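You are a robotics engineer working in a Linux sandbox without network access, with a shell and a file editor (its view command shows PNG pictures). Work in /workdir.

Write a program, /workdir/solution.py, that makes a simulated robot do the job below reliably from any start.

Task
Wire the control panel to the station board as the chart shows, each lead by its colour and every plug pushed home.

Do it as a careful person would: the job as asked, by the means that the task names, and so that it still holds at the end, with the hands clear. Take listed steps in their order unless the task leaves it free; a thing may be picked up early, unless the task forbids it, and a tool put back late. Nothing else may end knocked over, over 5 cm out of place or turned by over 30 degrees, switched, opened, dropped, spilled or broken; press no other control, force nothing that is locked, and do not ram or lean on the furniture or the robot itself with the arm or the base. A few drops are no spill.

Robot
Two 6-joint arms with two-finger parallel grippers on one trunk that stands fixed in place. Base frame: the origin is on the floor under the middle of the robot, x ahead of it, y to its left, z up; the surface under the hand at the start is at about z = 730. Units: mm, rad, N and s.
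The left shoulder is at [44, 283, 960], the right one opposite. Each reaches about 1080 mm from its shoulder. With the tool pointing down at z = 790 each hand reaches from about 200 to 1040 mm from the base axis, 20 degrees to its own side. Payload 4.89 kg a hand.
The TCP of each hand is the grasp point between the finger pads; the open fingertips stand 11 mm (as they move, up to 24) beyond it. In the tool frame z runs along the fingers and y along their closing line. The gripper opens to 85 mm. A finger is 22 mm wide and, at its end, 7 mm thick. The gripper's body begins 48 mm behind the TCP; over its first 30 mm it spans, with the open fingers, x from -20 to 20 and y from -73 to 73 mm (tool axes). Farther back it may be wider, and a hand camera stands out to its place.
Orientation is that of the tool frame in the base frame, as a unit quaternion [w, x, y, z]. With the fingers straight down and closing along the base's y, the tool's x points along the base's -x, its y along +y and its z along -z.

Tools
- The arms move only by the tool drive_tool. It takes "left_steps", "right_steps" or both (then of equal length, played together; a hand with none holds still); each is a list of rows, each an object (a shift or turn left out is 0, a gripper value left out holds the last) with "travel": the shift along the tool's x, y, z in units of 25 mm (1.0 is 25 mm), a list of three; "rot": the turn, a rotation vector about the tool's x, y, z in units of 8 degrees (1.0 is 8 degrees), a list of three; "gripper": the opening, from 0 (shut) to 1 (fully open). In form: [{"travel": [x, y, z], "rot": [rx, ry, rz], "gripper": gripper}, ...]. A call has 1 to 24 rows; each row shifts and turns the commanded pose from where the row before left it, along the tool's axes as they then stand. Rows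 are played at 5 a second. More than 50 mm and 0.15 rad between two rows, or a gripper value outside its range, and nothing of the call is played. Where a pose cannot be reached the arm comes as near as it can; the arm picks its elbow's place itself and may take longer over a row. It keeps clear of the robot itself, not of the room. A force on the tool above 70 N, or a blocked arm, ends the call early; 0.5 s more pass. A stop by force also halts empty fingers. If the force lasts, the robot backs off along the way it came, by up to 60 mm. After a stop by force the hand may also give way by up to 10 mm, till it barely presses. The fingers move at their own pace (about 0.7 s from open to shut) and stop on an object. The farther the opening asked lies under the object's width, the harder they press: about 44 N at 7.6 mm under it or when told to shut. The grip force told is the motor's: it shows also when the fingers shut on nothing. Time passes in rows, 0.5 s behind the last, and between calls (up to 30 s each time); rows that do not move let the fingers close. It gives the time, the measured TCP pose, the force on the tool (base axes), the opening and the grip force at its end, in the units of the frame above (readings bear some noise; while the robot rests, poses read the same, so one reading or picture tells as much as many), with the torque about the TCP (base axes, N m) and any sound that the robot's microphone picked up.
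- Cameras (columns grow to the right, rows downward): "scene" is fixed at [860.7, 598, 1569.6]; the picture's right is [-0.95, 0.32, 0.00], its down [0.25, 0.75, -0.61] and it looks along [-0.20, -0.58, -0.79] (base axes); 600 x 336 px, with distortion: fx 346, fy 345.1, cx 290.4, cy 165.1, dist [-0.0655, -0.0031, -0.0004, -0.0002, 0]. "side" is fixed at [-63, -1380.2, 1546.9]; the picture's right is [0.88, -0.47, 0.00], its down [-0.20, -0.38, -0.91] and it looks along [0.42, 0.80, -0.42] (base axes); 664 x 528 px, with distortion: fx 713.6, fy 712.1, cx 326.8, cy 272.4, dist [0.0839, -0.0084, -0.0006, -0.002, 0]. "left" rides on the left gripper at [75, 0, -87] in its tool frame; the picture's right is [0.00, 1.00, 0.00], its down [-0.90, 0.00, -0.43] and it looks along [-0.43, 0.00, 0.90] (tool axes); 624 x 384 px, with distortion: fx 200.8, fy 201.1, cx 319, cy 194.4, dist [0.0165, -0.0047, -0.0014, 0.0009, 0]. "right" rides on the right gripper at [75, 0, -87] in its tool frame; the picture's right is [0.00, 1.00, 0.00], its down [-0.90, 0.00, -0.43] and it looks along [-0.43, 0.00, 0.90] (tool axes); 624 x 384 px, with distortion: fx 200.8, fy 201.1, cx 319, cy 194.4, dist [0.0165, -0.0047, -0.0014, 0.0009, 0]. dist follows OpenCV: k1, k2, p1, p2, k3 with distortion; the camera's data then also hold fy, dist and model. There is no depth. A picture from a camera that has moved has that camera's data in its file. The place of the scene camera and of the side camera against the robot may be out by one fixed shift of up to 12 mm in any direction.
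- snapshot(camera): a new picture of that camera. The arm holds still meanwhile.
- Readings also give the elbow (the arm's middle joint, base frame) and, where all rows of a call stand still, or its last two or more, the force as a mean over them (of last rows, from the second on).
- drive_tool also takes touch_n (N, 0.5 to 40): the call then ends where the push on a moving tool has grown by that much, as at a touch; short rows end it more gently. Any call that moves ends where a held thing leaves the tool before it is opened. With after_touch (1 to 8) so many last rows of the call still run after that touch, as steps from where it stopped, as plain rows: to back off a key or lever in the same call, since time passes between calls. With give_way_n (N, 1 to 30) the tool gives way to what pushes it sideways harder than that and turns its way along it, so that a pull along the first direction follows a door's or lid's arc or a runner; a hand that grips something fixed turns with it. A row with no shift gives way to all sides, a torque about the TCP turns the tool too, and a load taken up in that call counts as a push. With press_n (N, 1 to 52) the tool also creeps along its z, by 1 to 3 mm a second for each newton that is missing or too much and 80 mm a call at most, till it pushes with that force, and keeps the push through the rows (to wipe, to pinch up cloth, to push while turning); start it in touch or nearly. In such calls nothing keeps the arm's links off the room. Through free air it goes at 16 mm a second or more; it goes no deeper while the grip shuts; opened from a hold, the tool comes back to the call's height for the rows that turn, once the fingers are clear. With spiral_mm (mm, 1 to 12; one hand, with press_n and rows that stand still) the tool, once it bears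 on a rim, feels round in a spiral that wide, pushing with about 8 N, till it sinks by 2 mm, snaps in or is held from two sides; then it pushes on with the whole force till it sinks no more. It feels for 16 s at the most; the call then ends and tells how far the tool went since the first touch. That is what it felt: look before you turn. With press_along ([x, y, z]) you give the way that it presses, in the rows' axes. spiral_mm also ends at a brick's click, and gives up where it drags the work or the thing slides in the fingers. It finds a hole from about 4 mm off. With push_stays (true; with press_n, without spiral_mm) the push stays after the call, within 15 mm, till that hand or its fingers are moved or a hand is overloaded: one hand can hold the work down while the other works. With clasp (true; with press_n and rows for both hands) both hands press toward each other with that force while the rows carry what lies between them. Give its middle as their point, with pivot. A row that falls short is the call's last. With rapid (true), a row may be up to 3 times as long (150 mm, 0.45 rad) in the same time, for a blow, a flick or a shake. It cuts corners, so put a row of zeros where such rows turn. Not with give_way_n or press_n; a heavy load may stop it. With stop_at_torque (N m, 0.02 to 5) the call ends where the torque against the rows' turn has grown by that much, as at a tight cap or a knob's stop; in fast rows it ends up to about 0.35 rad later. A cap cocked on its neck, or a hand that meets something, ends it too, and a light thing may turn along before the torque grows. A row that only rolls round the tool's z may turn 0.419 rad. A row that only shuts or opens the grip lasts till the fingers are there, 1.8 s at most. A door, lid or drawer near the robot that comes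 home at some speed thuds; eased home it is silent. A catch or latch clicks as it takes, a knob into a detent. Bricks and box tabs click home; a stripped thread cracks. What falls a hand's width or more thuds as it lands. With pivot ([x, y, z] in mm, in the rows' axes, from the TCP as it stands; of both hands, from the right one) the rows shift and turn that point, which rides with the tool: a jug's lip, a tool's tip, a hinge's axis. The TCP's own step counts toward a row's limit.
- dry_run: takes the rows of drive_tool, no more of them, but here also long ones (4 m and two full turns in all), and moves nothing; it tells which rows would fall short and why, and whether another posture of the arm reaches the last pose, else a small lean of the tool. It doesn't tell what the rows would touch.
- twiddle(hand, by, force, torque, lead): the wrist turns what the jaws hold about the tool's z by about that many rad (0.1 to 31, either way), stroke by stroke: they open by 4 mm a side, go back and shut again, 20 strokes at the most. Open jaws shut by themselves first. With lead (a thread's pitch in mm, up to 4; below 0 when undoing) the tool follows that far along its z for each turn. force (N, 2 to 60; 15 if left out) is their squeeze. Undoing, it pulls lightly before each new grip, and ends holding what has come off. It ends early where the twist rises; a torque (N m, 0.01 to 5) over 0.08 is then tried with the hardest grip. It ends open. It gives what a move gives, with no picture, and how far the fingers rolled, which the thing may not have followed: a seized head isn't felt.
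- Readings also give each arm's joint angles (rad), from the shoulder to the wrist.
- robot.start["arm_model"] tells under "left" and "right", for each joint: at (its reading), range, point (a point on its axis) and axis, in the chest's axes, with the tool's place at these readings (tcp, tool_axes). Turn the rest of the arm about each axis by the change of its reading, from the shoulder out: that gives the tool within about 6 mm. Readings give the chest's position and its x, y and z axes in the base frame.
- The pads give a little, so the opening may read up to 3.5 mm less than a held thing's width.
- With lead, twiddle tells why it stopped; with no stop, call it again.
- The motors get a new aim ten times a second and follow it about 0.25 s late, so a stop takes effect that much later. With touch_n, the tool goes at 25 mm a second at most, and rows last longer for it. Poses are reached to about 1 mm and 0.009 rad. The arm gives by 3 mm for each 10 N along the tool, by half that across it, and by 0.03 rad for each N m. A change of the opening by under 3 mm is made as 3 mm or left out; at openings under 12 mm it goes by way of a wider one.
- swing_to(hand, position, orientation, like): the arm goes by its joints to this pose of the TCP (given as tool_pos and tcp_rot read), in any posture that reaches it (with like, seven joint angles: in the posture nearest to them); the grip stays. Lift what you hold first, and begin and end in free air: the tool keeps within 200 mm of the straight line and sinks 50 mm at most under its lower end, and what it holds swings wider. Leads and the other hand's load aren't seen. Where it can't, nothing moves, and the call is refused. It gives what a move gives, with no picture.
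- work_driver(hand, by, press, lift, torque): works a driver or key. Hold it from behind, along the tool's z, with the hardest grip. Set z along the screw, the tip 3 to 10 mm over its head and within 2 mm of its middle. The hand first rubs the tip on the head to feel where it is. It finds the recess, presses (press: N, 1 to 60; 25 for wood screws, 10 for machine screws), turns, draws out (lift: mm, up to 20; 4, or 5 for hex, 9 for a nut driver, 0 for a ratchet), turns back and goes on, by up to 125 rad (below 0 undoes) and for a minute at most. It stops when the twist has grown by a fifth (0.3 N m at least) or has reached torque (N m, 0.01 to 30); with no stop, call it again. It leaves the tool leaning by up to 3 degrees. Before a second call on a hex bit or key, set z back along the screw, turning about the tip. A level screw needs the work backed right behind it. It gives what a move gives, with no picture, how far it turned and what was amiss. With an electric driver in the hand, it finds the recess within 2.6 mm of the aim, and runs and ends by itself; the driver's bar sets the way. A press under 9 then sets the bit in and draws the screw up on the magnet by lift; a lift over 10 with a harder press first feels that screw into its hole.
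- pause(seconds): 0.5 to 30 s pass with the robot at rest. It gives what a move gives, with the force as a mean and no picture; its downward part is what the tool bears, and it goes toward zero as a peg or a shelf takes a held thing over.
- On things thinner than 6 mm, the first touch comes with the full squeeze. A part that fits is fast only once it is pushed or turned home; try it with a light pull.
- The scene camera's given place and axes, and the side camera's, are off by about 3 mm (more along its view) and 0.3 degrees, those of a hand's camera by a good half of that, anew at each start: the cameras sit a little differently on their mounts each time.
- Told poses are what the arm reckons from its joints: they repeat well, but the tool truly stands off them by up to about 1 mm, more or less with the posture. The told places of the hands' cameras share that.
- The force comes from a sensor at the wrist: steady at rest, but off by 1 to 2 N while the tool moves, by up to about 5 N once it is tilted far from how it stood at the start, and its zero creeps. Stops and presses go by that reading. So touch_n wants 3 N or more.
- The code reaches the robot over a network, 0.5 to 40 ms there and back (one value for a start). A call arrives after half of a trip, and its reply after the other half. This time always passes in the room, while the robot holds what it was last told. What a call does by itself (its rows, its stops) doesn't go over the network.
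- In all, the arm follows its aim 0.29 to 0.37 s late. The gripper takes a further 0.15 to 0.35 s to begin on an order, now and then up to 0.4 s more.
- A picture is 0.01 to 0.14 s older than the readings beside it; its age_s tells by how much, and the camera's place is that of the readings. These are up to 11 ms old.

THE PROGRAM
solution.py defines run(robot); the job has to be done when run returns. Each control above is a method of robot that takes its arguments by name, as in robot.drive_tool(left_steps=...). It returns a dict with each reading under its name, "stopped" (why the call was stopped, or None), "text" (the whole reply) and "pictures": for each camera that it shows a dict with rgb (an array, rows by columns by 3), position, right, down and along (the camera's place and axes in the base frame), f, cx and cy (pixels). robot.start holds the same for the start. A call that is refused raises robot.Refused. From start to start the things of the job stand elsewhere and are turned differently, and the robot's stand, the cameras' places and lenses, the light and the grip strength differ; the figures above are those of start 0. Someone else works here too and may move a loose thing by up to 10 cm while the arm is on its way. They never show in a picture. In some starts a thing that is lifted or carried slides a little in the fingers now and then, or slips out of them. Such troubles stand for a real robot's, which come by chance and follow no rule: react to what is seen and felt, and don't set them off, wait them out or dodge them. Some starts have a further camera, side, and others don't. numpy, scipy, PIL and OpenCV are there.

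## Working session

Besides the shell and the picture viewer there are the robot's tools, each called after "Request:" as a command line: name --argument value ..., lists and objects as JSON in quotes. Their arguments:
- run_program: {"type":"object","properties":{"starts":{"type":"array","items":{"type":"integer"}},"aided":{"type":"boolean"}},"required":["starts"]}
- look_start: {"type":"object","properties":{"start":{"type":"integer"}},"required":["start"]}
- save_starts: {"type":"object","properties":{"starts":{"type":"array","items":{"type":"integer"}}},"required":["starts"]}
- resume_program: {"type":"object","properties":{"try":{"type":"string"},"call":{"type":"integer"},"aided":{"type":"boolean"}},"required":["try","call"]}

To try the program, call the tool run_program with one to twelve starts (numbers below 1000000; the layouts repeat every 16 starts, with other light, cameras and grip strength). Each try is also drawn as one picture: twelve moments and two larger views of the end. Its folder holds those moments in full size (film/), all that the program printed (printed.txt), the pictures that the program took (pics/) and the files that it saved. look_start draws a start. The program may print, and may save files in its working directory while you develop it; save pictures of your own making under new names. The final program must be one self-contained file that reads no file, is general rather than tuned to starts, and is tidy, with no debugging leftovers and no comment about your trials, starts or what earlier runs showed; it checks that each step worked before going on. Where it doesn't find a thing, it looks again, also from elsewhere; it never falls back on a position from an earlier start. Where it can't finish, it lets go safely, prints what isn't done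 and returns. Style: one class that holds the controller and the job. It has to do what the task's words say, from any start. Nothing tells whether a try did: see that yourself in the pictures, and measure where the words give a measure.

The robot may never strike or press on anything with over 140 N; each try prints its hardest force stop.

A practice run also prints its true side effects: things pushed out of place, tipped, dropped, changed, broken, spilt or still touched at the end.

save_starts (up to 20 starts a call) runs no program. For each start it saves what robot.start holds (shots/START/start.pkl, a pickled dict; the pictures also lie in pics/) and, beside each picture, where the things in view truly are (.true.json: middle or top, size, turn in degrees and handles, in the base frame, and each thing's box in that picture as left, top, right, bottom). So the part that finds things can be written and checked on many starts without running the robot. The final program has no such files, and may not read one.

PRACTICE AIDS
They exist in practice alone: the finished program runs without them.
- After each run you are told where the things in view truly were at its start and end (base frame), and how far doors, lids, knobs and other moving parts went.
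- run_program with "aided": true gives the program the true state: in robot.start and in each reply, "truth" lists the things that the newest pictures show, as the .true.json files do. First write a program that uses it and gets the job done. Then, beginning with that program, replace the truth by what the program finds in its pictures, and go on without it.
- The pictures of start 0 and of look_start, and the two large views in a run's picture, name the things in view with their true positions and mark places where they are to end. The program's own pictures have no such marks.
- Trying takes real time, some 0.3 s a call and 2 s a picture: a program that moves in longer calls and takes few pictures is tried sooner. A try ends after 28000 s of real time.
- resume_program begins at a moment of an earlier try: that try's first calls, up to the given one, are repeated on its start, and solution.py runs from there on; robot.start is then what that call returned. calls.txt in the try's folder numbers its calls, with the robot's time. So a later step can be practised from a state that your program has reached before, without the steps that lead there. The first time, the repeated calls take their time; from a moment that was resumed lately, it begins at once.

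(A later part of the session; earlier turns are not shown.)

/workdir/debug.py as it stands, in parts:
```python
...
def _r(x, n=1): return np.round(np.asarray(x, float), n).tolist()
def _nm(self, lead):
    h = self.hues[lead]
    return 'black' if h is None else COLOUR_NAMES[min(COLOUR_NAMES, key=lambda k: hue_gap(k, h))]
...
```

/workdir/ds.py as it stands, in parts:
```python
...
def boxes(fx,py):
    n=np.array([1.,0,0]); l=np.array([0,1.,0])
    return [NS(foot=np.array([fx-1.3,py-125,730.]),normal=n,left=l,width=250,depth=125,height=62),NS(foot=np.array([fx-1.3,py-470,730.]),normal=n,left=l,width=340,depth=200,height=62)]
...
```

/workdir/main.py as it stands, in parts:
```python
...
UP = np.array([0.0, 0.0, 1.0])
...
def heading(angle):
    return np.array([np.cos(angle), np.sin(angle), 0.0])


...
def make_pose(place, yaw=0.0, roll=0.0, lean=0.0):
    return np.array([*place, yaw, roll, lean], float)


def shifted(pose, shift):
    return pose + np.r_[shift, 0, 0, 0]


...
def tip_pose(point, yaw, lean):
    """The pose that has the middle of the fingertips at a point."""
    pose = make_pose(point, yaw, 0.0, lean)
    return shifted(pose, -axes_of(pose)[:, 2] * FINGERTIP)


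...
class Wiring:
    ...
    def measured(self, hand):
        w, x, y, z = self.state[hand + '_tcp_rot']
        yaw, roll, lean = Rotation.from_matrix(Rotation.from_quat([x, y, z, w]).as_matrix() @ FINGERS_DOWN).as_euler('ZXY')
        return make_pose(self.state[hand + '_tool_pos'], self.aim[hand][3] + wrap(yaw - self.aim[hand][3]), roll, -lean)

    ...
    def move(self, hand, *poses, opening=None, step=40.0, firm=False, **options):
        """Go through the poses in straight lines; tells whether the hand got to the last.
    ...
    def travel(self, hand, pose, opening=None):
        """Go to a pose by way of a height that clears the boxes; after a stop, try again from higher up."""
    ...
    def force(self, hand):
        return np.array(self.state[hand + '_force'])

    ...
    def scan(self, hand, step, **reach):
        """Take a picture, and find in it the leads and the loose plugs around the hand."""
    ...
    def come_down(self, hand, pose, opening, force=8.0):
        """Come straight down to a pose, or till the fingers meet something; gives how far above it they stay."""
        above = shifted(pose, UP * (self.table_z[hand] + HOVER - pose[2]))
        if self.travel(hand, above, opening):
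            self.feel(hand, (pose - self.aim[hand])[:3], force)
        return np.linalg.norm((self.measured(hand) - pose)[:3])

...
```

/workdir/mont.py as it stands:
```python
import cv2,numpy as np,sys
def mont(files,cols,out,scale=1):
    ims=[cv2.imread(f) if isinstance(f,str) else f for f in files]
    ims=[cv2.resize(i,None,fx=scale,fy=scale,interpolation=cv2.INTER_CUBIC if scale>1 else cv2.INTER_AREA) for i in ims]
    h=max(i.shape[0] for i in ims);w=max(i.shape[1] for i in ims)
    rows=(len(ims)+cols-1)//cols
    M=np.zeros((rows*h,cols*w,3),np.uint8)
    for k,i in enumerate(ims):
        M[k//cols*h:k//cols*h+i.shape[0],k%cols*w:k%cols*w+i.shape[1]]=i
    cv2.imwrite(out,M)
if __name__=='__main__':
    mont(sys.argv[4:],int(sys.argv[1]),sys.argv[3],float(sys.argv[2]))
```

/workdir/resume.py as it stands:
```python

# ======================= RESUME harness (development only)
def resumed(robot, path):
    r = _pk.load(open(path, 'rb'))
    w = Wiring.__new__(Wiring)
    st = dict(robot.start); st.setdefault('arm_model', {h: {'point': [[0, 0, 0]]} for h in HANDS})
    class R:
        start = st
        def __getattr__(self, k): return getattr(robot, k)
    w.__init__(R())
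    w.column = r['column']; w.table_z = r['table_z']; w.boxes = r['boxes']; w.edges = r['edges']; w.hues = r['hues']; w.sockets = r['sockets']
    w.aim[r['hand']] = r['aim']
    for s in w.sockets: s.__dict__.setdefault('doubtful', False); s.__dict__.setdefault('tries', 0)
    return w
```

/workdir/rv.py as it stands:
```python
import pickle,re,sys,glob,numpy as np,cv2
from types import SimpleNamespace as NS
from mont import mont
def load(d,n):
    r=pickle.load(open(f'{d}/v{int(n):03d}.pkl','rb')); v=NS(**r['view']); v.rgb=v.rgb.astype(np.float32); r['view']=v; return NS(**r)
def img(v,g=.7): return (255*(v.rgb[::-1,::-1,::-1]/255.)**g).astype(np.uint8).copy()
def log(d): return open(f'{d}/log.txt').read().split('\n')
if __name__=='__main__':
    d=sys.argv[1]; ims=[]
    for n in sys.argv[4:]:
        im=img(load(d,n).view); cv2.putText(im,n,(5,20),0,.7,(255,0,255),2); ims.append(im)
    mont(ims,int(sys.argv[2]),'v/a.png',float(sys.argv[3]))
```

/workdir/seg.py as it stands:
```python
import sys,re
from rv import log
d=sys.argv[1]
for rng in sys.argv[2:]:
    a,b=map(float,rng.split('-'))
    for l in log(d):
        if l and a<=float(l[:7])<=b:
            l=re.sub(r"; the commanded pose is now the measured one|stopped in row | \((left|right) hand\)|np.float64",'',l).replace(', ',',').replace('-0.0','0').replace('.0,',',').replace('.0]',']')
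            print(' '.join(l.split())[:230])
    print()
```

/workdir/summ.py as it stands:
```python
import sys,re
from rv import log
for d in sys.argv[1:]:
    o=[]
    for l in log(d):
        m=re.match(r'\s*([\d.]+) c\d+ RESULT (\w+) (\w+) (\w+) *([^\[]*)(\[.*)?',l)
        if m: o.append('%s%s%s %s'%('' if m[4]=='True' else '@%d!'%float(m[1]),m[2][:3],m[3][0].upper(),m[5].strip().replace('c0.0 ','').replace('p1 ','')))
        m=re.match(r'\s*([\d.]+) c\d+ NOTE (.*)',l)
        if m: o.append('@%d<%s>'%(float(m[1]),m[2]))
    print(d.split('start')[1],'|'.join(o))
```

Request:
run_program --starts '[48,49,54,55,57,59]'

```text
start 48: the program ran to its end; ended at 432 s after 257 calls; force stops 0; side effects: none; picture: runs/015_start48/film.png
truly, at the start (base frame, mm): red lead middle [698.0, 92.0, 733.0]; red plug middle [653.0, 388.0, 737.0], turned -60.0 degrees; red plug middle [728.0, -202.0, 737.0], turned -24.0 degrees; black lead middle [518.0, -40.0, 733.0]; black plug middle [500.0, 260.0, 737.0], turned -33.0 degrees; black plug middle [533.0, -341.0, 737.0], turned -124.0 degrees; blue lead middle [702.0, 12.0, 733.0]; blue plug middle [693.0, 310.0, 737.0], turned -85.0 degrees; blue plug middle [713.0, -287.0, 737.0], turned -78.0 degrees; green lead middle [629.0, -73.0, 733.0]; green plug middle [670.0, 224.0, 737.0], turned -33.0 degrees; green plug middle [602.0, -372.0, 737.0], turned -88.0 degrees; yellow lead middle [657.0, 16.0, 733.0]; yellow plug middle [622.0, 311.0, 737.0], turned -27.0 degrees; yellow plug middle [651.0, -285.0, 737.0], turned 169.0 degrees
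truly, at the end (base frame, mm): red lead middle [666.0, 106.0, 743.0]; red plug middle [742.0, 294.0, 760.0], turned -90.0 degrees; red plug middle [742.0, -70.0, 760.0], turned -153.0 degrees; black lead middle [595.0, 116.0, 741.0]; black plug middle [742.0, 247.0, 760.0], turned -61.0 degrees; black plug middle [742.0, -15.0, 760.0], turned 13.0 degrees; blue lead middle [661.0, 1.0, 739.0]; blue plug middle [742.0, 200.0, 760.0], turned -87.0 degrees; blue plug middle [742.0, -180.0, 760.0], turned 108.0 degrees; green lead middle [620.0, -52.0, 739.0]; green plug middle [742.0, 153.0, 760.0], turned -104.0 degrees; green plug middle [742.0, -235.0, 760.0], turned -153.0 degrees; yellow lead middle [652.0, 11.0, 742.0]; yellow plug middle [742.0, 106.0, 760.0], turned 154.0 degrees; yellow plug middle [742.0, -125.0, 760.0], turned -90.0 degrees
home 10 tries 11 t 431.8 sounds []

start 49: the program ran to its end; ended at 517 s after 295 calls; force stops 0; side effects: none; picture: runs/015_start49/film.png
truly, at the start (base frame, mm): red lead middle [606.0, 94.0, 733.0]; red plug middle [600.0, 395.0, 737.0], turned -60.0 degrees; red plug middle [609.0, -207.0, 737.0], turned -55.0 degrees; black lead middle [566.0, 191.0, 733.0]; black plug middle [551.0, 491.0, 737.0], turned -33.0 degrees; black plug middle [579.0, -110.0, 737.0], turned -125.0 degrees; blue lead middle [703.0, 120.0, 733.0]; blue plug middle [724.0, 410.0, 737.0], turned -57.0 degrees; blue plug middle [730.0, -172.0, 737.0], turned -28.0 degrees; green lead middle [544.0, 18.0, 733.0]; green plug middle [546.0, 319.0, 737.0], turned -36.0 degrees; green plug middle [540.0, -284.0, 737.0], turned -128.0 degrees; yellow lead middle [741.0, 189.0, 733.0]; yellow plug middle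 [748.0, 489.0, 737.0], turned -69.0 degrees; yellow plug middle [712.0, -109.0, 737.0], turned -105.0 degrees
truly, at the end (base frame, mm): red lead middle [614.0, 196.0, 742.0]; red plug middle [742.0, 394.0, 760.0], turned -43.0 degrees; red plug middle [742.0, 30.0, 760.0], turned 169.0 degrees; black lead middle [595.0, 217.0, 742.0]; black plug middle [742.0, 347.0, 760.0], turned -176.0 degrees; black plug middle [742.0, 85.0, 760.0], turned -136.0 degrees; blue lead middle [622.0, 113.0, 740.0]; blue plug middle [742.0, 300.0, 760.0], turned 21.0 degrees; blue plug middle [742.0, -80.0, 760.0], turned -136.0 degrees; green lead middle [616.0, 62.0, 745.0]; green plug middle [742.0, 253.0, 760.0], turned -20.0 degrees; green plug middle [742.0, -135.0, 760.0], turned 167.0 degrees; yellow lead middle [615.0, 64.0, 740.0]; yellow plug middle [742.0, 206.0, 760.0], turned -49.0 degrees; yellow plug middle [742.0, -25.0, 760.0], turned 96.0 degrees
home 10 tries 14 t 517.2 sounds []

start 54: the program ran to its end; ended at 479 s after 275 calls; force stops 0; side effects: none; picture: runs/015_start54/film.png
truly, at the start (base frame, mm): red lead middle [710.0, 94.0, 733.0]; red plug middle [759.0, 391.0, 737.0], turned -73.0 degrees; red plug middle [662.0, -203.0, 737.0], turned -69.0 degrees; black lead middle [621.0, 264.0, 733.0]; black plug middle [661.0, 563.0, 737.0], turned -119.0 degrees; black plug middle [569.0, -32.0, 737.0], turned -105.0 degrees; blue lead middle [726.0, 189.0, 734.0]; blue plug middle [678.0, 483.0, 737.0], turned -158.0 degrees; blue plug middle [751.0, -103.0, 737.0], turned -35.0 degrees; green lead middle [576.0, 138.0, 733.0]; green plug middle [547.0, 438.0, 737.0], turned 14.0 degrees; green plug middle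 [602.0, -162.0, 737.0], turned -105.0 degrees; yellow lead middle [689.0, 160.0, 733.0]; yellow plug middle [703.0, 457.0, 737.0], turned -49.0 degrees; yellow plug middle [662.0, -139.0, 737.0], turned -118.0 degrees
truly, at the end (base frame, mm): red lead middle [713.0, 252.0, 739.0]; red plug middle [792.0, 444.0, 760.0], turned 84.0 degrees; red plug middle [792.0, 80.0, 760.0], turned 143.0 degrees; black lead middle [645.0, 271.0, 741.0]; black plug middle [792.0, 397.0, 760.0], turned -10.0 degrees; black plug middle [792.0, 135.0, 760.0], turned 168.0 degrees; blue lead middle [677.0, 180.0, 742.0]; blue plug middle [792.0, 350.0, 760.0], turned 121.0 degrees; blue plug middle [792.0, -30.0, 760.0], turned 98.0 degrees; green lead middle [666.0, 111.0, 744.0]; green plug middle [792.0, 303.0, 760.0], turned -19.0 degrees; green plug middle [792.0, -85.0, 760.0], turned -105.0 degrees; yellow lead middle [657.0, 107.0, 740.0]; yellow plug middle [792.0, 256.0, 760.0], turned 51.0 degrees; yellow plug middle [792.0, 25.0, 760.0], turned 125.0 degrees
home 10 tries 13 t 479.4 sounds []

start 55: the program ran to its end; ended at 434 s after 265 calls; force stops 0; side effects: none; picture: runs/015_start55/film.png
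truly, at the start (base frame, mm): red lead middle [610.0, 223.0, 733.0]; red plug middle [596.0, 524.0, 737.0], turned -58.0 degrees; red plug middle [622.0, -78.0, 737.0], turned -53.0 degrees; black lead middle [498.0, 161.0, 733.0]; black plug middle [500.0, 462.0, 737.0], turned -36.0 degrees; black plug middle [493.0, -140.0, 737.0], turned -128.0 degrees; blue lead middle [685.0, 184.0, 734.0]; blue plug middle [706.0, 484.0, 737.0], turned 143.0 degrees; blue plug middle [683.0, -113.0, 737.0], turned -160.0 degrees; green lead middle [555.0, 135.0, 733.0]; green plug middle [554.0, 436.0, 737.0], turned -36.0 degrees; green plug middle [554.0, -166.0, 737.0], turned -127.0 degrees; yellow lead middle [695.0, 125.0, 733.0]; yellow plug middle [660.0, 422.0, 737.0], turned -132.0 degrees; yellow plug middle [736.0, -172.0, 737.0], turned -146.0 degrees
truly, at the end (base frame, mm): red lead middle [612.0, 260.0, 740.0]; red plug middle [742.0, 444.0, 760.0], turned 26.0 degrees; red plug middle [742.0, 80.0, 759.0], turned 165.0 degrees; black lead middle [595.0, 255.0, 742.0]; black plug middle [742.0, 397.0, 760.0], turned 25.0 degrees; black plug middle [742.0, 135.0, 760.0], turned -160.0 degrees; blue lead middle [677.0, 157.0, 740.0]; blue plug middle [742.0, 350.0, 759.0], turned 60.0 degrees; blue plug middle [742.0, -30.0, 760.0], turned 136.0 degrees; green lead middle [616.0, 110.0, 743.0]; green plug middle [742.0, 303.0, 760.0], turned 7.0 degrees; green plug middle [742.0, -85.0, 760.0], turned -152.0 degrees; yellow lead middle [652.0, 108.0, 740.0]; yellow plug middle [742.0, 256.0, 760.0], turned -1.0 degrees; yellow plug middle [742.0, 25.0, 760.0], turned -134.0 degrees
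home 10 tries 10 t 434.2 sounds []

start 57: the program ran to its end; ended at 527 s after 306 calls; force stops 2, the hardest at 70 N; side effects: none; picture: runs/015_start57/film.png
truly, at the start (base frame, mm): red lead middle [664.0, 89.0, 733.0]; red plug middle [664.0, 390.0, 737.0], turned -61.0 degrees; red plug middle [662.0, -212.0, 737.0], turned -56.0 degrees; black lead middle [554.0, 23.0, 733.0]; black plug middle [550.0, 325.0, 737.0], turned -35.0 degrees; black plug middle [556.0, -278.0, 737.0], turned -127.0 degrees; blue lead middle [735.0, 51.0, 734.0]; blue plug middle [728.0, 350.0, 737.0], turned -160.0 degrees; blue plug middle [750.0, -248.0, 737.0], turned -149.0 degrees; green lead middle [622.0, 178.0, 733.0]; green plug middle [651.0, 478.0, 737.0], turned -42.0 degrees; green plug middle [591.0, -121.0, 737.0], turned -133.0 degrees; yellow lead middle [752.0, 193.0, 733.0]; yellow plug middle [741.0, 493.0, 737.0], turned -177.0 degrees; yellow plug middle [794.0, -103.0, 737.0], turned -155.0 degrees
truly, at the end (base frame, mm): red lead middle [683.0, 182.0, 741.0]; red plug middle [792.0, 394.0, 760.0], turned -7.0 degrees; red plug middle [792.0, 30.0, 760.0], turned -160.0 degrees; black lead middle [646.0, 202.0, 741.0]; black plug middle [792.0, 347.0, 760.0], turned 13.0 degrees; black plug middle [792.0, 85.0, 760.0], turned -119.0 degrees; blue lead middle [689.0, 81.0, 739.0]; blue plug middle [792.0, 300.0, 760.0], turned 8.0 degrees; blue plug middle [792.0, -80.0, 760.0], turned -148.0 degrees; green lead middle [666.0, 61.0, 744.0]; green plug middle [792.0, 253.0, 760.0], turned 35.0 degrees; green plug middle [792.0, -135.0, 760.0], turned 138.0 degrees; yellow lead middle [728.0, 167.0, 741.0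]; yellow plug middle [792.0, 206.0, 760.0], turned 89.0 degrees; yellow plug middle [792.0, -25.0, 760.0], turned -91.0 degrees
home 10 tries 15 t 527.2 sounds []

start 59: the program ran to its end; ended at 694 s after 396 calls; force stops 3, the hardest at 70 N; side effects: none; picture: runs/015_start59/film.png
truly, at the start (base frame, mm): red lead middle [643.0, -14.0, 737.0]; red plug middle [739.0, 268.0, 737.0], turned 159.0 degrees; red plug middle [609.0, -311.0, 737.0], turned -5.0 degrees; black lead middle [562.0, 142.0, 733.0]; black plug middle [609.0, 440.0, 737.0], turned -45.0 degrees; black plug middle [512.0, -155.0, 737.0], turned -136.0 degrees; blue lead middle [706.0, 119.0, 733.0]; blue plug middle [690.0, 420.0, 737.0], turned 152.0 degrees; blue plug middle [729.0, -180.0, 737.0], turned 159.0 degrees; green lead middle [655.0, 166.0, 733.0]; green plug middle [643.0, 466.0, 737.0], turned -42.0 degrees; green plug middle [668.0, -134.0, 737.0], turned -112.0 degrees; yellow lead middle [629.0, 59.0, 733.0]; yellow plug middle [675.0, 356.0, 737.0], turned -106.0 degrees; yellow plug middle [599.0, -241.0, 737.0], turned -5.0 degrees
truly, at the end (base frame, mm): red lead middle [622.0, 132.0, 741.0]; red plug middle [742.0, 344.0, 759.0], turned 19.0 degrees; red plug middle [742.0, -20.0, 760.0], turned 100.0 degrees; black lead middle [595.0, 168.0, 742.0]; black plug middle [742.0, 297.0, 760.0], turned 41.0 degrees; black plug middle [742.0, 35.0, 760.0], turned -177.0 degrees; blue lead middle [627.0, 77.0, 739.0]; blue plug middle [742.0, 250.0, 760.0], turned -2.0 degrees; blue plug middle [742.0, -130.0, 760.0], turned -122.0 degrees; green lead middle [626.0, 33.0, 741.0]; green plug middle [742.0, 203.0, 760.0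], turned -4.0 degrees; green plug middle [742.0, -185.0, 760.0], turned 143.0 degrees; yellow lead middle [598.0, 72.0, 742.0]; yellow plug middle [742.0, 156.0, 760.0], turned 55.0 degrees; yellow plug middle [742.0, -75.0, 760.0], turned -122.0 degrees
home 10 tries 18 t 694.3 sounds []
```

```bash
cd /workdir && python summ.py runs/015_start*; grep -h "force on the tool" runs/015_start5[79]/log.txt | grep -v "changed by" | cut -c1-260
```

```text
48 @60!redB nogrip slide|redB c1.1 p3 f17|bluB c0.7 f13|yelP f9|yelB f8|greP f16|bluP c0.5 f14|blaP f12|redP f19|blaB f12|greB f13
49 yelB c1.3 p3 f17|yelP f19|@143!bluB c4.9 slide|@163!bluP c2.8 slide|bluB c0.3 f13|blaB f8|bluP f15|redB f10|greP f12|@360<draw red panel  w23.9>|@360!redP nogrip slideX|@387<draw red panel  w3.2>|@387!redP nogrip slideX|redP f13|greB f15|blaP p3 f17
54 @63!yelP c2.1 slide|yelP f16|redP c0.8 f17|@158!redB nogrip slide|@179!redB nogrip slide|redB c0.6 f8|bluB c0.4 f11|yelB f19|bluP f7|greP f18|blaP f13|blaB c0.8 f16|greB f9
55 yelP p11 f10|bluP c0.4 f19|redB f12|bluB f15|yelB f16|greP f21|redP f15|greB f20|blaB f10|blaP f13
57 @59<draw yellow board  w0.0>|@59!yelB nogrip slideX|@80!yelB nogrip slide|@120<draw yellow board  w3.2>|@120!yelB nogrip slideX|bluP c0.5 f13|redP c0.4 f8|redB f9|yelP f9|@286!yelB takeX(w17)|blaP f8|greP c0.5 f15|blaB f9|@411!yelB takeX(w17)|bluB c0.2 f19|greB f19|yelB f17
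59 yelP c0.5 f13|@99!redP nogrip slide|@137<draw red panel  w4.5>|@137!redP c2.3 slideX|blaB f10|yelB c0.5 f9|redB f9|redP f17|@301!bluP c0.5 takeX(w30)|@316!bluP c0.5 takeX(w30)|@332!bluP c0.7 takeX(w30)|@355<search 3 4/5>|@385<draw green panel  w5.6>|@385!greP c3.1 slideX|@412<search 3 4/5>|@427!bluB nogrip slide|@451<search 3 4/5>|greP c0.7 f12|@506<search 3 3/4>|@537<draw blue board  w3.1>|@537!bluB c3.0 slideX|bluB c0.4 f19|greB f10|bluP f13|blaP f10
  58.2 c34    r 17 [] [779.4, -100.7, 767.9] [-0.0, -0.0, -0.0] F [-0.6, 0.1, 1.6] w 0.0 ['stops so far: 1, the hardest at 70 N', 'stopped in row 6 (right hand): the force on the tool passed its limit at 70 N (the readings are from after the stop); the command
 101.6 c57    r 18 [] [748.0, -61.7, 767.6] [-1.0, 0.0, 0.0] F [-1.5, 0.7, 3.8] w 0.0 ['stops so far: 2, the hardest at 70 N', 'stopped in row 17 (right hand): the force on the tool passed its limit at 70 N (the readings are from after the stop); the commanded
 118.7 c66    l 13 [] [705.7, 288.1, 767.5] [-0.0, -0.0, 0.0] F [-0.3, -0.4, 0.3] w 0.0 ['stops so far: 1, the hardest at 70 N', 'stopped in row 8 (left hand): the force on the tool passed its limit at 70 N (the readings are from after the stop); the commanded
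 369.4 c210    l 13 [] [644.7, 433.9, 767.7] [-0.0, 0.0, 0.0] F [-0.4, -0.2, 0.3] w 0.0 ['stops so far: 2, the hardest at 70 N', 'stopped in row 12 (left hand): the force on the tool passed its limit at 70 N (the readings are from after the stop); the commande
 519.9 c297    r 13 [] [702.7, -218.7, 768.5] [-0.0, 0.0, 0.0] F [-0.7, -0.1, 1.1] w 0.0 ['stops so far: 3, the hardest at 70 N', 'stopped in row 10 (right hand): the force on the tool passed its limit at 70 N (the readings are from after the stop); the comman
```

```bash
cd /workdir && python seg.py runs/015_start57 50-121 278-287 && python seg.py runs/015_start59 110-120 293-302 | cut -c1-170
```

```text
53.4 c32 r 11 [] [789.7,-102.8,817.8] [0,0,0] F [0,-0.4,0.6] w 0.0
56.5 c33 r 13 ['touch_n'] [789.9,-103.4,767.7] [0,0,0] F [-0.3,-0.2,1.6] w 0.0 ["13: the force on the tool changed by as much as was asked; the commanded pose now lies on the row's line,as far along as the tool got"]
58.2 c34 r 17 [] [779.4,-100.7,767.9] [0,0,0] F [-0.6,0.1,1.6] w 0.0 ['stops so far: 1,the hardest at 70 N','6: the force on the tool passed its limit at 70 N (the readings are from after the stop)']
59.5 c35 r 3 [] [780.2,-101.2,817.3] [0,0,0] F [-0.2,-0.4,-0.2] w 0.0 ['stops so far: 1,the hardest at 70 N']
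59.5 c35 PINCH [794.2,-103.6,736.6] None
59.5 c35 NOTE draw yellow board w0.0
59.5 c35 RESULT yellow board False nogrip slideX
60.7 c36 r 2 [] [780.2,-101.2,817.1] [0,0,0] F [-0.1,-0.3,0.1] w 0.0 ['stops so far: 1,the hardest at 70 N']
62.6 c37 r 6 [] [695.9,-166.5,959.8] [0,0,0] F [0.5,-0.3,-0.2] w 85.3 ['stops so far: 1,the hardest at 70 N']
63.6 c38 l 2 [] [694.9,391.9,960.4] [0,0,0] F [0,0,0.2] w 85.3 ['stops so far: 1,the hardest at 70 N']
63.6 c39 look 12 left
65.8 c40 r 2 [] [696,-166.5,959.8] [0,0,0] F [0.5,-0.4,0.1] w 85.3 ['stops so far: 1,the hardest at 70 N']
65.8 c41 look 13 right
65.8 c41 LOOSE 10/10 redR(662,-212,-90,0.01) redL(665,387,89,0.01) blaR(557,-276,-89,0.05) blaL(552,325,90,0.12) bluL(729,349,89,0.03) bluR(750,-246,-86,0.06) greL(652,477,83,0.01) greR(592,-119,-96,0.10) yelL(743,492,90,0.06) yel
65.8 c41 WIRE yellow board
69.6 c42 r 11 [] [794.1,-110.9,817.5] [-71,0,0] F [-0.8,0,0.7] w 30.0 ['stops so far: 1,the hardest at 70 N']
69.6 c43 look 14 right
69.6 c43 GRIP [790,-102.8,736.6] -74.2 0.0 None
73.1 c44 r 11 [] [790.3,-102.5,817.7] [0,0,0] F [-0.2,-0.4,0.6] w 0.0 ['stops so far: 1,the hardest at 70 N']
76.3 c45 r 13 ['touch_n'] [790.3,-103,767.7] [0,0,0] F [0,0.1,1.7] w 0.0 ['stops so far: 1,the hardest at 70 N',"13: the force on the tool changed by as much as was asked; the commanded pose now lies on the row's line,as far along
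80.6 c46 r 18 [] [737.9,-72.4,764.5] [0,0,0] F [0.2,0,0.6] w 0.0 ['stops so far: 1,the hardest at 70 N']
80.6 c46 RESULT yellow board False nogrip slide
81.9 c47 r 3 [] [738,-72.3,817.8] [0,0,0] F [-0.5,0.4,0.1] w 0.0 ['stops so far: 1,the hardest at 70 N']
83.7 c48 r 6 [] [696.8,-166.9,959.7] [0,0,0] F [-0.4,0.2,0.1] w 85.3 ['stops so far: 1,the hardest at 70 N']
84.8 c49 l 2 [] [694.9,391.8,960.4] [0,0,0] F [0,0.1,-0.1] w 85.3 ['stops so far: 1,the hardest at 70 N']
84.8 c50 look 15 left
86.8 c51 r 2 [] [696.7,-166.6,959.7] [0,0,0] F [-0.3,0.1,0.5] w 85.3 ['stops so far: 1,the hardest at 70 N']
86.8 c52 look 16 right
86.8 c52 LOOSE 10/10 redR(662,-211,-90,0.01) redL(665,387,89,0.01) blaR(557,-276,-89,0.05) blaL(552,324,89,0.10) bluL(729,349,89,0.03) bluR(751,-246,-86,0.06) greL(652,477,83,0.01) greR(592,-118,-96,0.06) yelL(742,495,93,0.05) yel
86.8 c52 WIRE yellow board
90.9 c53 r 12 [] [788.7,-107.1,818.1] [-72,0,0] F [-0.2,0,0.3] w 29.7 ['stops so far: 1,the hardest at 70 N']
90.9 c54 look 17 right
90.9 c54 GRIP [783.8,-97.8,736.6] -76.3 0.0 None
94.6 c55 r 12 [] [784.1,-97.5,817.9] [0,0,0] F [-0.3,-0.3,1] w 0.0 ['stops so far: 1,the hardest at 70 N']
97.8 c56 r 13 ['touch_n'] [783.9,-97.5,767.8] [-1,0,0] F [-0.9,-0.6,1.9] w 0.0 ['stops so far: 1,the hardest at 70 N',"13: the force on the tool changed by as much as was asked; the commanded pose now lies on the row's line,as far
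101.6 c57 r 18 [] [748,-61.7,767.6] [-1,0,0] F [-1.5,0.7,3.8] w 0.0 ['stops so far: 2,the hardest at 70 N','17: the force on the tool passed its limit at 70 N (the readings are from after the stop)']
102.8 c58 r 3 [] [748.8,-62.5,817.6] [-1,0,0] F [-0.5,0.3,-0.2] w 0.0 ['stops so far: 2,the hardest at 70 N']
102.8 c58 PINCH [783.8,-97.8,736.6] ([750.1,82.6,754.1,1.6,0,0],184.7)
106.5 c59 r 14 [] [750.5,82.3,818.3] [92,0,0] F [-0.6,-0.2,0.3] w 24.0 ['stops so far: 2,the hardest at 70 N']
110.1 c60 r 15 ['touch_n'] [750.9,82.7,753.8] [92,0,0] F [-0.3,-0.1,1.5] w 24.0 ['stops so far: 2,the hardest at 70 N',"15: the force on the tool changed by as much as was asked; the commanded pose now lies on the row's line,as fa
111.6 c61 r 1 [] [750.9,82.7,754.1] [92,0,0] F [-0.1,0.2,1.4] w 3.2 ['stops so far: 2,the hardest at 70 N']
113.5 c62 r 6 ['touch_n'] [750.8,82.4,773.7] [92,0,0] F [-0.2,0,-0.5] w 3.2 ['stops so far: 2,the hardest at 70 N']
120.4 c64 r 28 ['touch_n'] [621,96.2,773.5] [92,0,0] F [0.6,0.2,0.3] w 3.2 ['stops so far: 2,the hardest at 70 N']
120.4 c64 NOTE draw yellow board w3.2
120.4 c64 RESULT yellow board False nogrip slideX

280.1 c155 r 11 [] [704.4,-64.6,817.4] [-64,0,0] F [-0.7,0.2,0.4] w 30.5 ['stops so far: 2,the hardest at 70 N']
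280.1 c156 look 32 right
280.1 c156 GRIP [700.7,-57.8,736.6] -62.7 0.03 (0,[698.8,-54.3,756.1],[-62.7,0,0],30,[-4,0,19.5])
281.7 c157 r 2 [] [698.7,-53.9,817.9] [-63,0,0] F [-0.2,-0.4,0.3] w 30.5 ['stops so far: 2,the hardest at 70 N']
285.2 c158 r 14 ['touch_n'] [699.1,-54.2,756.8] [-63,0,0] F [-0.3,0.1,0.8] w 30.5 ['stops so far: 2,the hardest at 70 N']
286.4 c159 r 1 [] [699.1,-54.2,756.8] [-63,0,0] F [0,0.2,0.7] w 17.3 ['stops so far: 2,the hardest at 70 N']
286.4 c159 RESULT yellow board False c0.0 takeX(w17)

113.4 c64 l 11 [] [721,279,817.8] [0,0,0] F [-0.5,-0.2,0.3] w 0.0
116.6 c65 l 13 ['touch_n'] [721,279.1,767.4] [0,0,0] F [0.3,-0.5,1.3] w 0.0 ["13: the force on the tool changed by as much as was asked; the commanded pose now lies on th
118.7 c66 l 13 [] [705.7,288.1,767.5] [0,0,0] F [-0.3,-0.4,0.3] w 0.0 ['stops so far: 1,the hardest at 70 N','8: the force on the tool passed its limit at 70 N (the readi
120.0 c67 l 3 [] [706.2,287.7,818] [0,0,0] F [0,-0.3,-0.4] w 0.0 ['stops so far: 1,the hardest at 70 N']
120.0 c67 PINCH [721.3,278.9,736.4] ([691.5,205.8,753.9,1.1,0,0],76.9)

296.5 c164 l 12 [] [691.7,370.5,816.6] [76,0,0] F [-0.4,-0.1,0] w 30.1 ['stops so far: 1,the hardest at 70 N']
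296.5 c165 look 32 left
296.5 c165 GRIP [691.5,361.6,736.4] 80.7 0.17 (0.5,[690.8,357.7,758.9],[80.7,0,0],30,[-4,0,22.5])
298.3 c166 l 2 [] [691,357.5,816.7] [80,0,0] F [0,-0.1,-0.1] w 30.1 ['stops so far: 1,the hardest at 70 N']
301.1 c167 l 13 ['touch_n'] [691.9,357.7,776.6] [80,0,0] F [-1.2,-0.9,4.6] w 29.7 ['stops so far: 1,the hardest at 70 N',"11: the force on the tool changed by as much as 
301.1 c167 RESULT blue panel False c0.5 takeX(w30)
```

```bash
cd /workdir && grep -n "look\|WIRE\|NOTE" runs/015_start59/log.txt | awk '$2>280 && $2<400' | cut -c1-60 | tr '\n' ';' | sed 's/  */ /g'; python rv.py runs/015_start57 2 1 31 32 && cp v/a.png v/b.png && python rv.py runs/015_start59 2 1 30 32 && python - <<'E'
import cv2,numpy as np
cv2.imwrite('v/a.png',np.vstack([cv2.imread('v/b.png'),cv2.imread('v/a.png')]))
E
```

```text
205: 291.1 c161 look 30 left;207: 292.9 c163 look 31 right;209: 292.9 c163 WIRE blue panel;211: 296.5 c165 look 32 left;219: 306.8 c171 look 33 left;221: 308.4 c173 look 34 right;223: 308.4 c173 WIRE blue panel;225: 312.1 c175 look 35 left;233: 322.5 c181 look 36 left;235: 324.1 c183 look 37 right;237: 324.1 c183 WIRE blue panel;239: 327.8 c185 look 38 left;247: 338.1 c191 look 39 left;249: 339.8 c193 look 40 right;252: 342.1 c195 look 41 left;255: 346.2 c198 look 42 right;259: 350.0 c201 look 43 left;262: 353.6 c204 look 44 right;265: 355.6 c205 NOTE search 3 4/5;266: 355.6 c205 WIRE green panel;268: 359.1 c207 look 45 left;280: 385.4 c216 NOTE draw green panel w5.6;287: 394.6 c222 look 46 left;289: 396.2 c224 look 47 right;292: 398.6 c226 look 48 left;
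```

View /workdir/v/a.png

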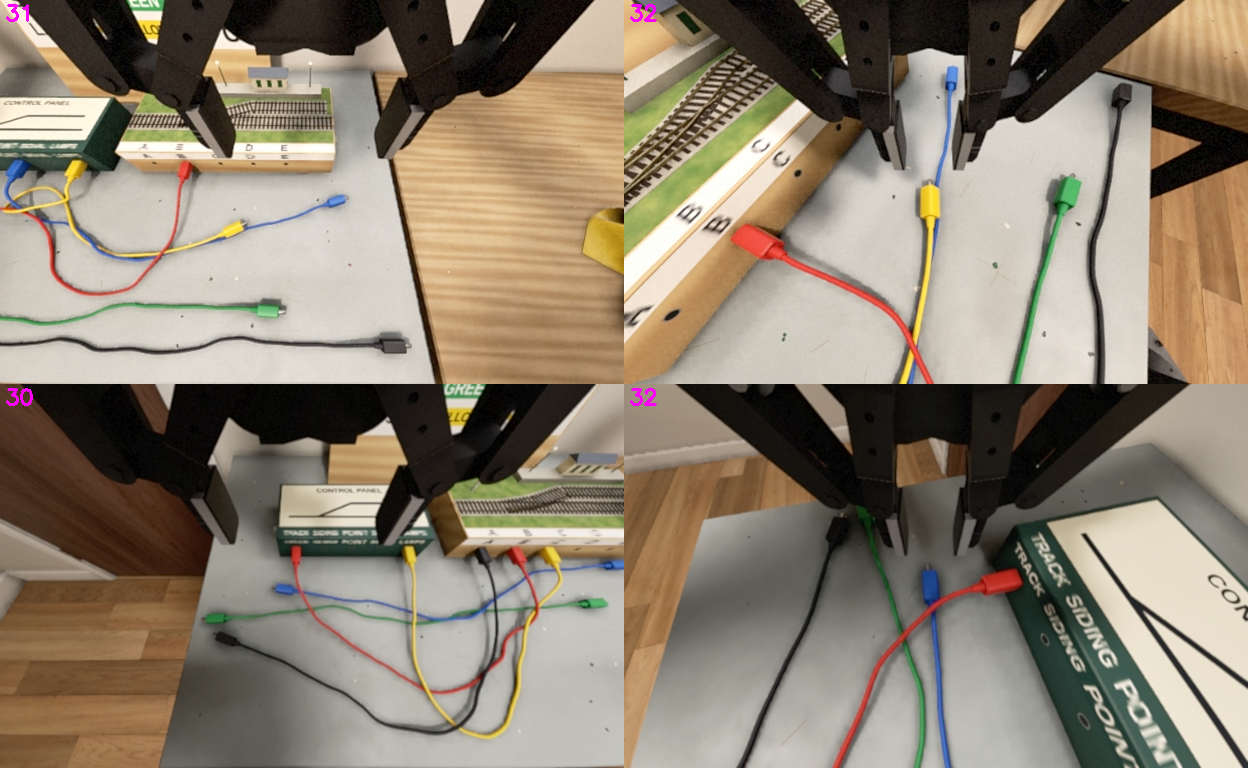

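```bash
cd /workdir && cat > x1.py <<'E'
def run(robot):
    w = resumed(robot, '/workdir/runs/015_start57/v011.pkl')
    hand = 'right'; box = w.boxes[hand]
    def near(nm, at):
        w.travel(hand, make_pose(np.r_[at[0], at[1] - 10, 818], -np.pi / 2), 30)
        sc = w.scan(hand, 0.8, reach=(-110, 60, 110))
        return min([p for p in sc.plugs if _nm(w, p.lead) == nm], key=lambda p: p.misfit)
    for nm, at, press, step, ahead, ang, L in (('yellow', (794, -103), 6, 3, 0, 180, 30), ('yellow', None, 6, 3, 6, 180, 30), ('blue', (750, -248), 6, 3, 0, 180, 30), ('blue', None, 10, 3, 6, 0, 30), ('red', (662, -212), 4, 3, 6, 0, 40), ('red', None, 6, 3, 6, 225, 40), ('green', (591, -121), 6, 3, 6, 135, 40)):
        p = near(nm, at) if at else q
        way = heading(np.radians(ang)); c = p.place - way * ahead
        c = c - box.normal * max(15 - (box.foot - c) @ box.normal, 0)
        top = tip_pose(c + UP * 7, box.yaw, 0)
        w.come_down(hand, shifted(top, -UP * 6), 0, 4.0)
        fs = []
        for k in range(3):
            w.move(hand, shifted(w.aim[hand], way * L / 3), step=step, firm=True, press_n=press); fs.append((_r(w.force(hand), 0), _r(w.measured(hand)[2] - 767.5)))
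        w.aim[hand] = w.measured(hand)
        w.move(hand, shifted(w.aim[hand], UP * 50)); e = w.measured(hand) - w.aim[hand]
        q = near(nm, p.place + way * 20)
        print(nm, press, ang, fs, _r(q.place - p.place), _r(np.degrees(q.yaw - p.yaw)), _r(e[:3] / .6), _r(np.degrees(e[3:]) / .6))
E
cat main.py debug.py resume.py x1.py > solution.py
```

```text
(no output)
```

Request:
resume_program --try "015_start57" --call 31

```text
start 57: the program ran to its end; ended at 181 s after 64 calls; force stops 0; side effects: none; picture: runs/016_start57/film.png
truly, at the start (base frame, mm): red lead middle [664.0, 89.0, 733.0]; red plug middle [664.0, 390.0, 737.0], turned -61.0 degrees; red plug middle [662.0, -212.0, 737.0], turned -56.0 degrees; black lead middle [554.0, 23.0, 733.0]; black plug middle [550.0, 325.0, 737.0], turned -35.0 degrees; black plug middle [556.0, -278.0, 737.0], turned -127.0 degrees; blue lead middle [735.0, 51.0, 734.0]; blue plug middle [728.0, 350.0, 737.0], turned -160.0 degrees; blue plug middle [750.0, -248.0, 737.0], turned -149.0 degrees; green lead middle [622.0, 178.0, 733.0]; green plug middle [651.0, 478.0, 737.0], turned -42.0 degrees; green plug middle [591.0, -121.0, 737.0], turned -133.0 degrees; yellow lead middle [752.0, 193.0, 733.0]; yellow plug middle [741.0, 493.0, 737.0], turned -177.0 degrees; yellow plug middle [794.0, -103.0, 737.0], turned -155.0 degrees
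truly, at the end (base frame, mm): red lead middle [668.0, 64.0, 733.0]; red plug middle [664.0, 366.0, 737.0], turned 52.0 degrees; red plug middle [678.0, -237.0, 737.0], turned 37.0 degrees; black lead middle [553.0, 23.0, 733.0]; black plug middle [550.0, 325.0, 737.0], turned -52.0 degrees; black plug middle [556.0, -278.0, 737.0], turned -110.0 degrees; blue lead middle [730.0, 51.0, 733.0]; blue plug middle [728.0, 351.0, 737.0], turned 109.0 degrees; blue plug middle [750.0, -249.0, 737.0], turned -179.0 degrees; green lead middle [624.0, 188.0, 733.0]; green plug middle [651.0, 483.0, 737.0], turned -65.0 degrees; green plug middle [566.0, -97.0, 737.0], turned 171.0 degrees; yellow lead middle [744.0, 194.0, 733.0]; yellow plug middle [741.0, 493.0, 737.0], turned -146.0 degrees; yellow plug middle [739.0, -106.0, 737.0], turned -44.0 degrees
yellow 6 180 [([3.0, 0.0, 6.0], 0.3), ([3.0, -1.0, 6.0], 0.2), ([3.0, -1.0, 5.0], 0.3)] [-27.8, -1.7, -0.0] -5.8 [-1.3, 0.6, -3.2] [0.1, 0.2, -0.6]
yellow 6 180 [([2.0, -0.0, 5.0], 0.2), ([3.0, -0.0, 6.0], 0.3), ([4.0, -0.0, 6.0], 0.4)] [-27.4, -0.9, 0.0] -5.6 [-0.9, 0.4, -3.1] [0.0, -0.0, -0.2]
blue 6 180 [([3.0, -0.0, 6.0], 0.2), ([4.0, -0.0, 7.0], 0.1), ([4.0, -0.0, 6.0], 0.2)] [-26.5, -0.8, -0.0] -4.0 [-1.2, 0.4, -2.8] [0.0, 0.1, -0.5]
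blue 10 0 [([-6.0, -0.0, 9.0], 0.1), ([-6.0, -1.0, 11.0], 0.3), ([-6.0, -0.0, 11.0], 0.4)] [26.3, 0.7, 0.0] 3.2 [1.2, -0.5, -4.2] [-0.0, 0.0, 0.1]
red 4 0 [([-3.0, 0.0, 4.0], 0.3), ([-3.0, 0.0, 4.0], 0.4), ([-0.0, -0.0, 1.0], 0.4)] [43.7, 2.1, 0.0] 13.2 [-0.4, 0.0, -0.4] [0.0, 0.0, 0.0]
red 6 225 [([2.0, 3.0, 6.0], 0.3), ([2.0, 2.0, 5.0], 0.2), ([3.0, 2.0, 6.0], 0.3)] [-27.8, -26.5, 0.0] -4.5 [-0.8, -0.9, -2.8] [-0.0, -0.2, -0.3]
green 6 135 [([2.0, -2.0, 6.0], 0.6), ([1.0, -3.0, 6.0], 0.3), ([2.0, -4.0, 6.0], 0.2)] [-26.0, 23.3, -0.0] -8.5 [-0.7, 0.1, -1.9] [0.0, 0.2, -0.2]
```

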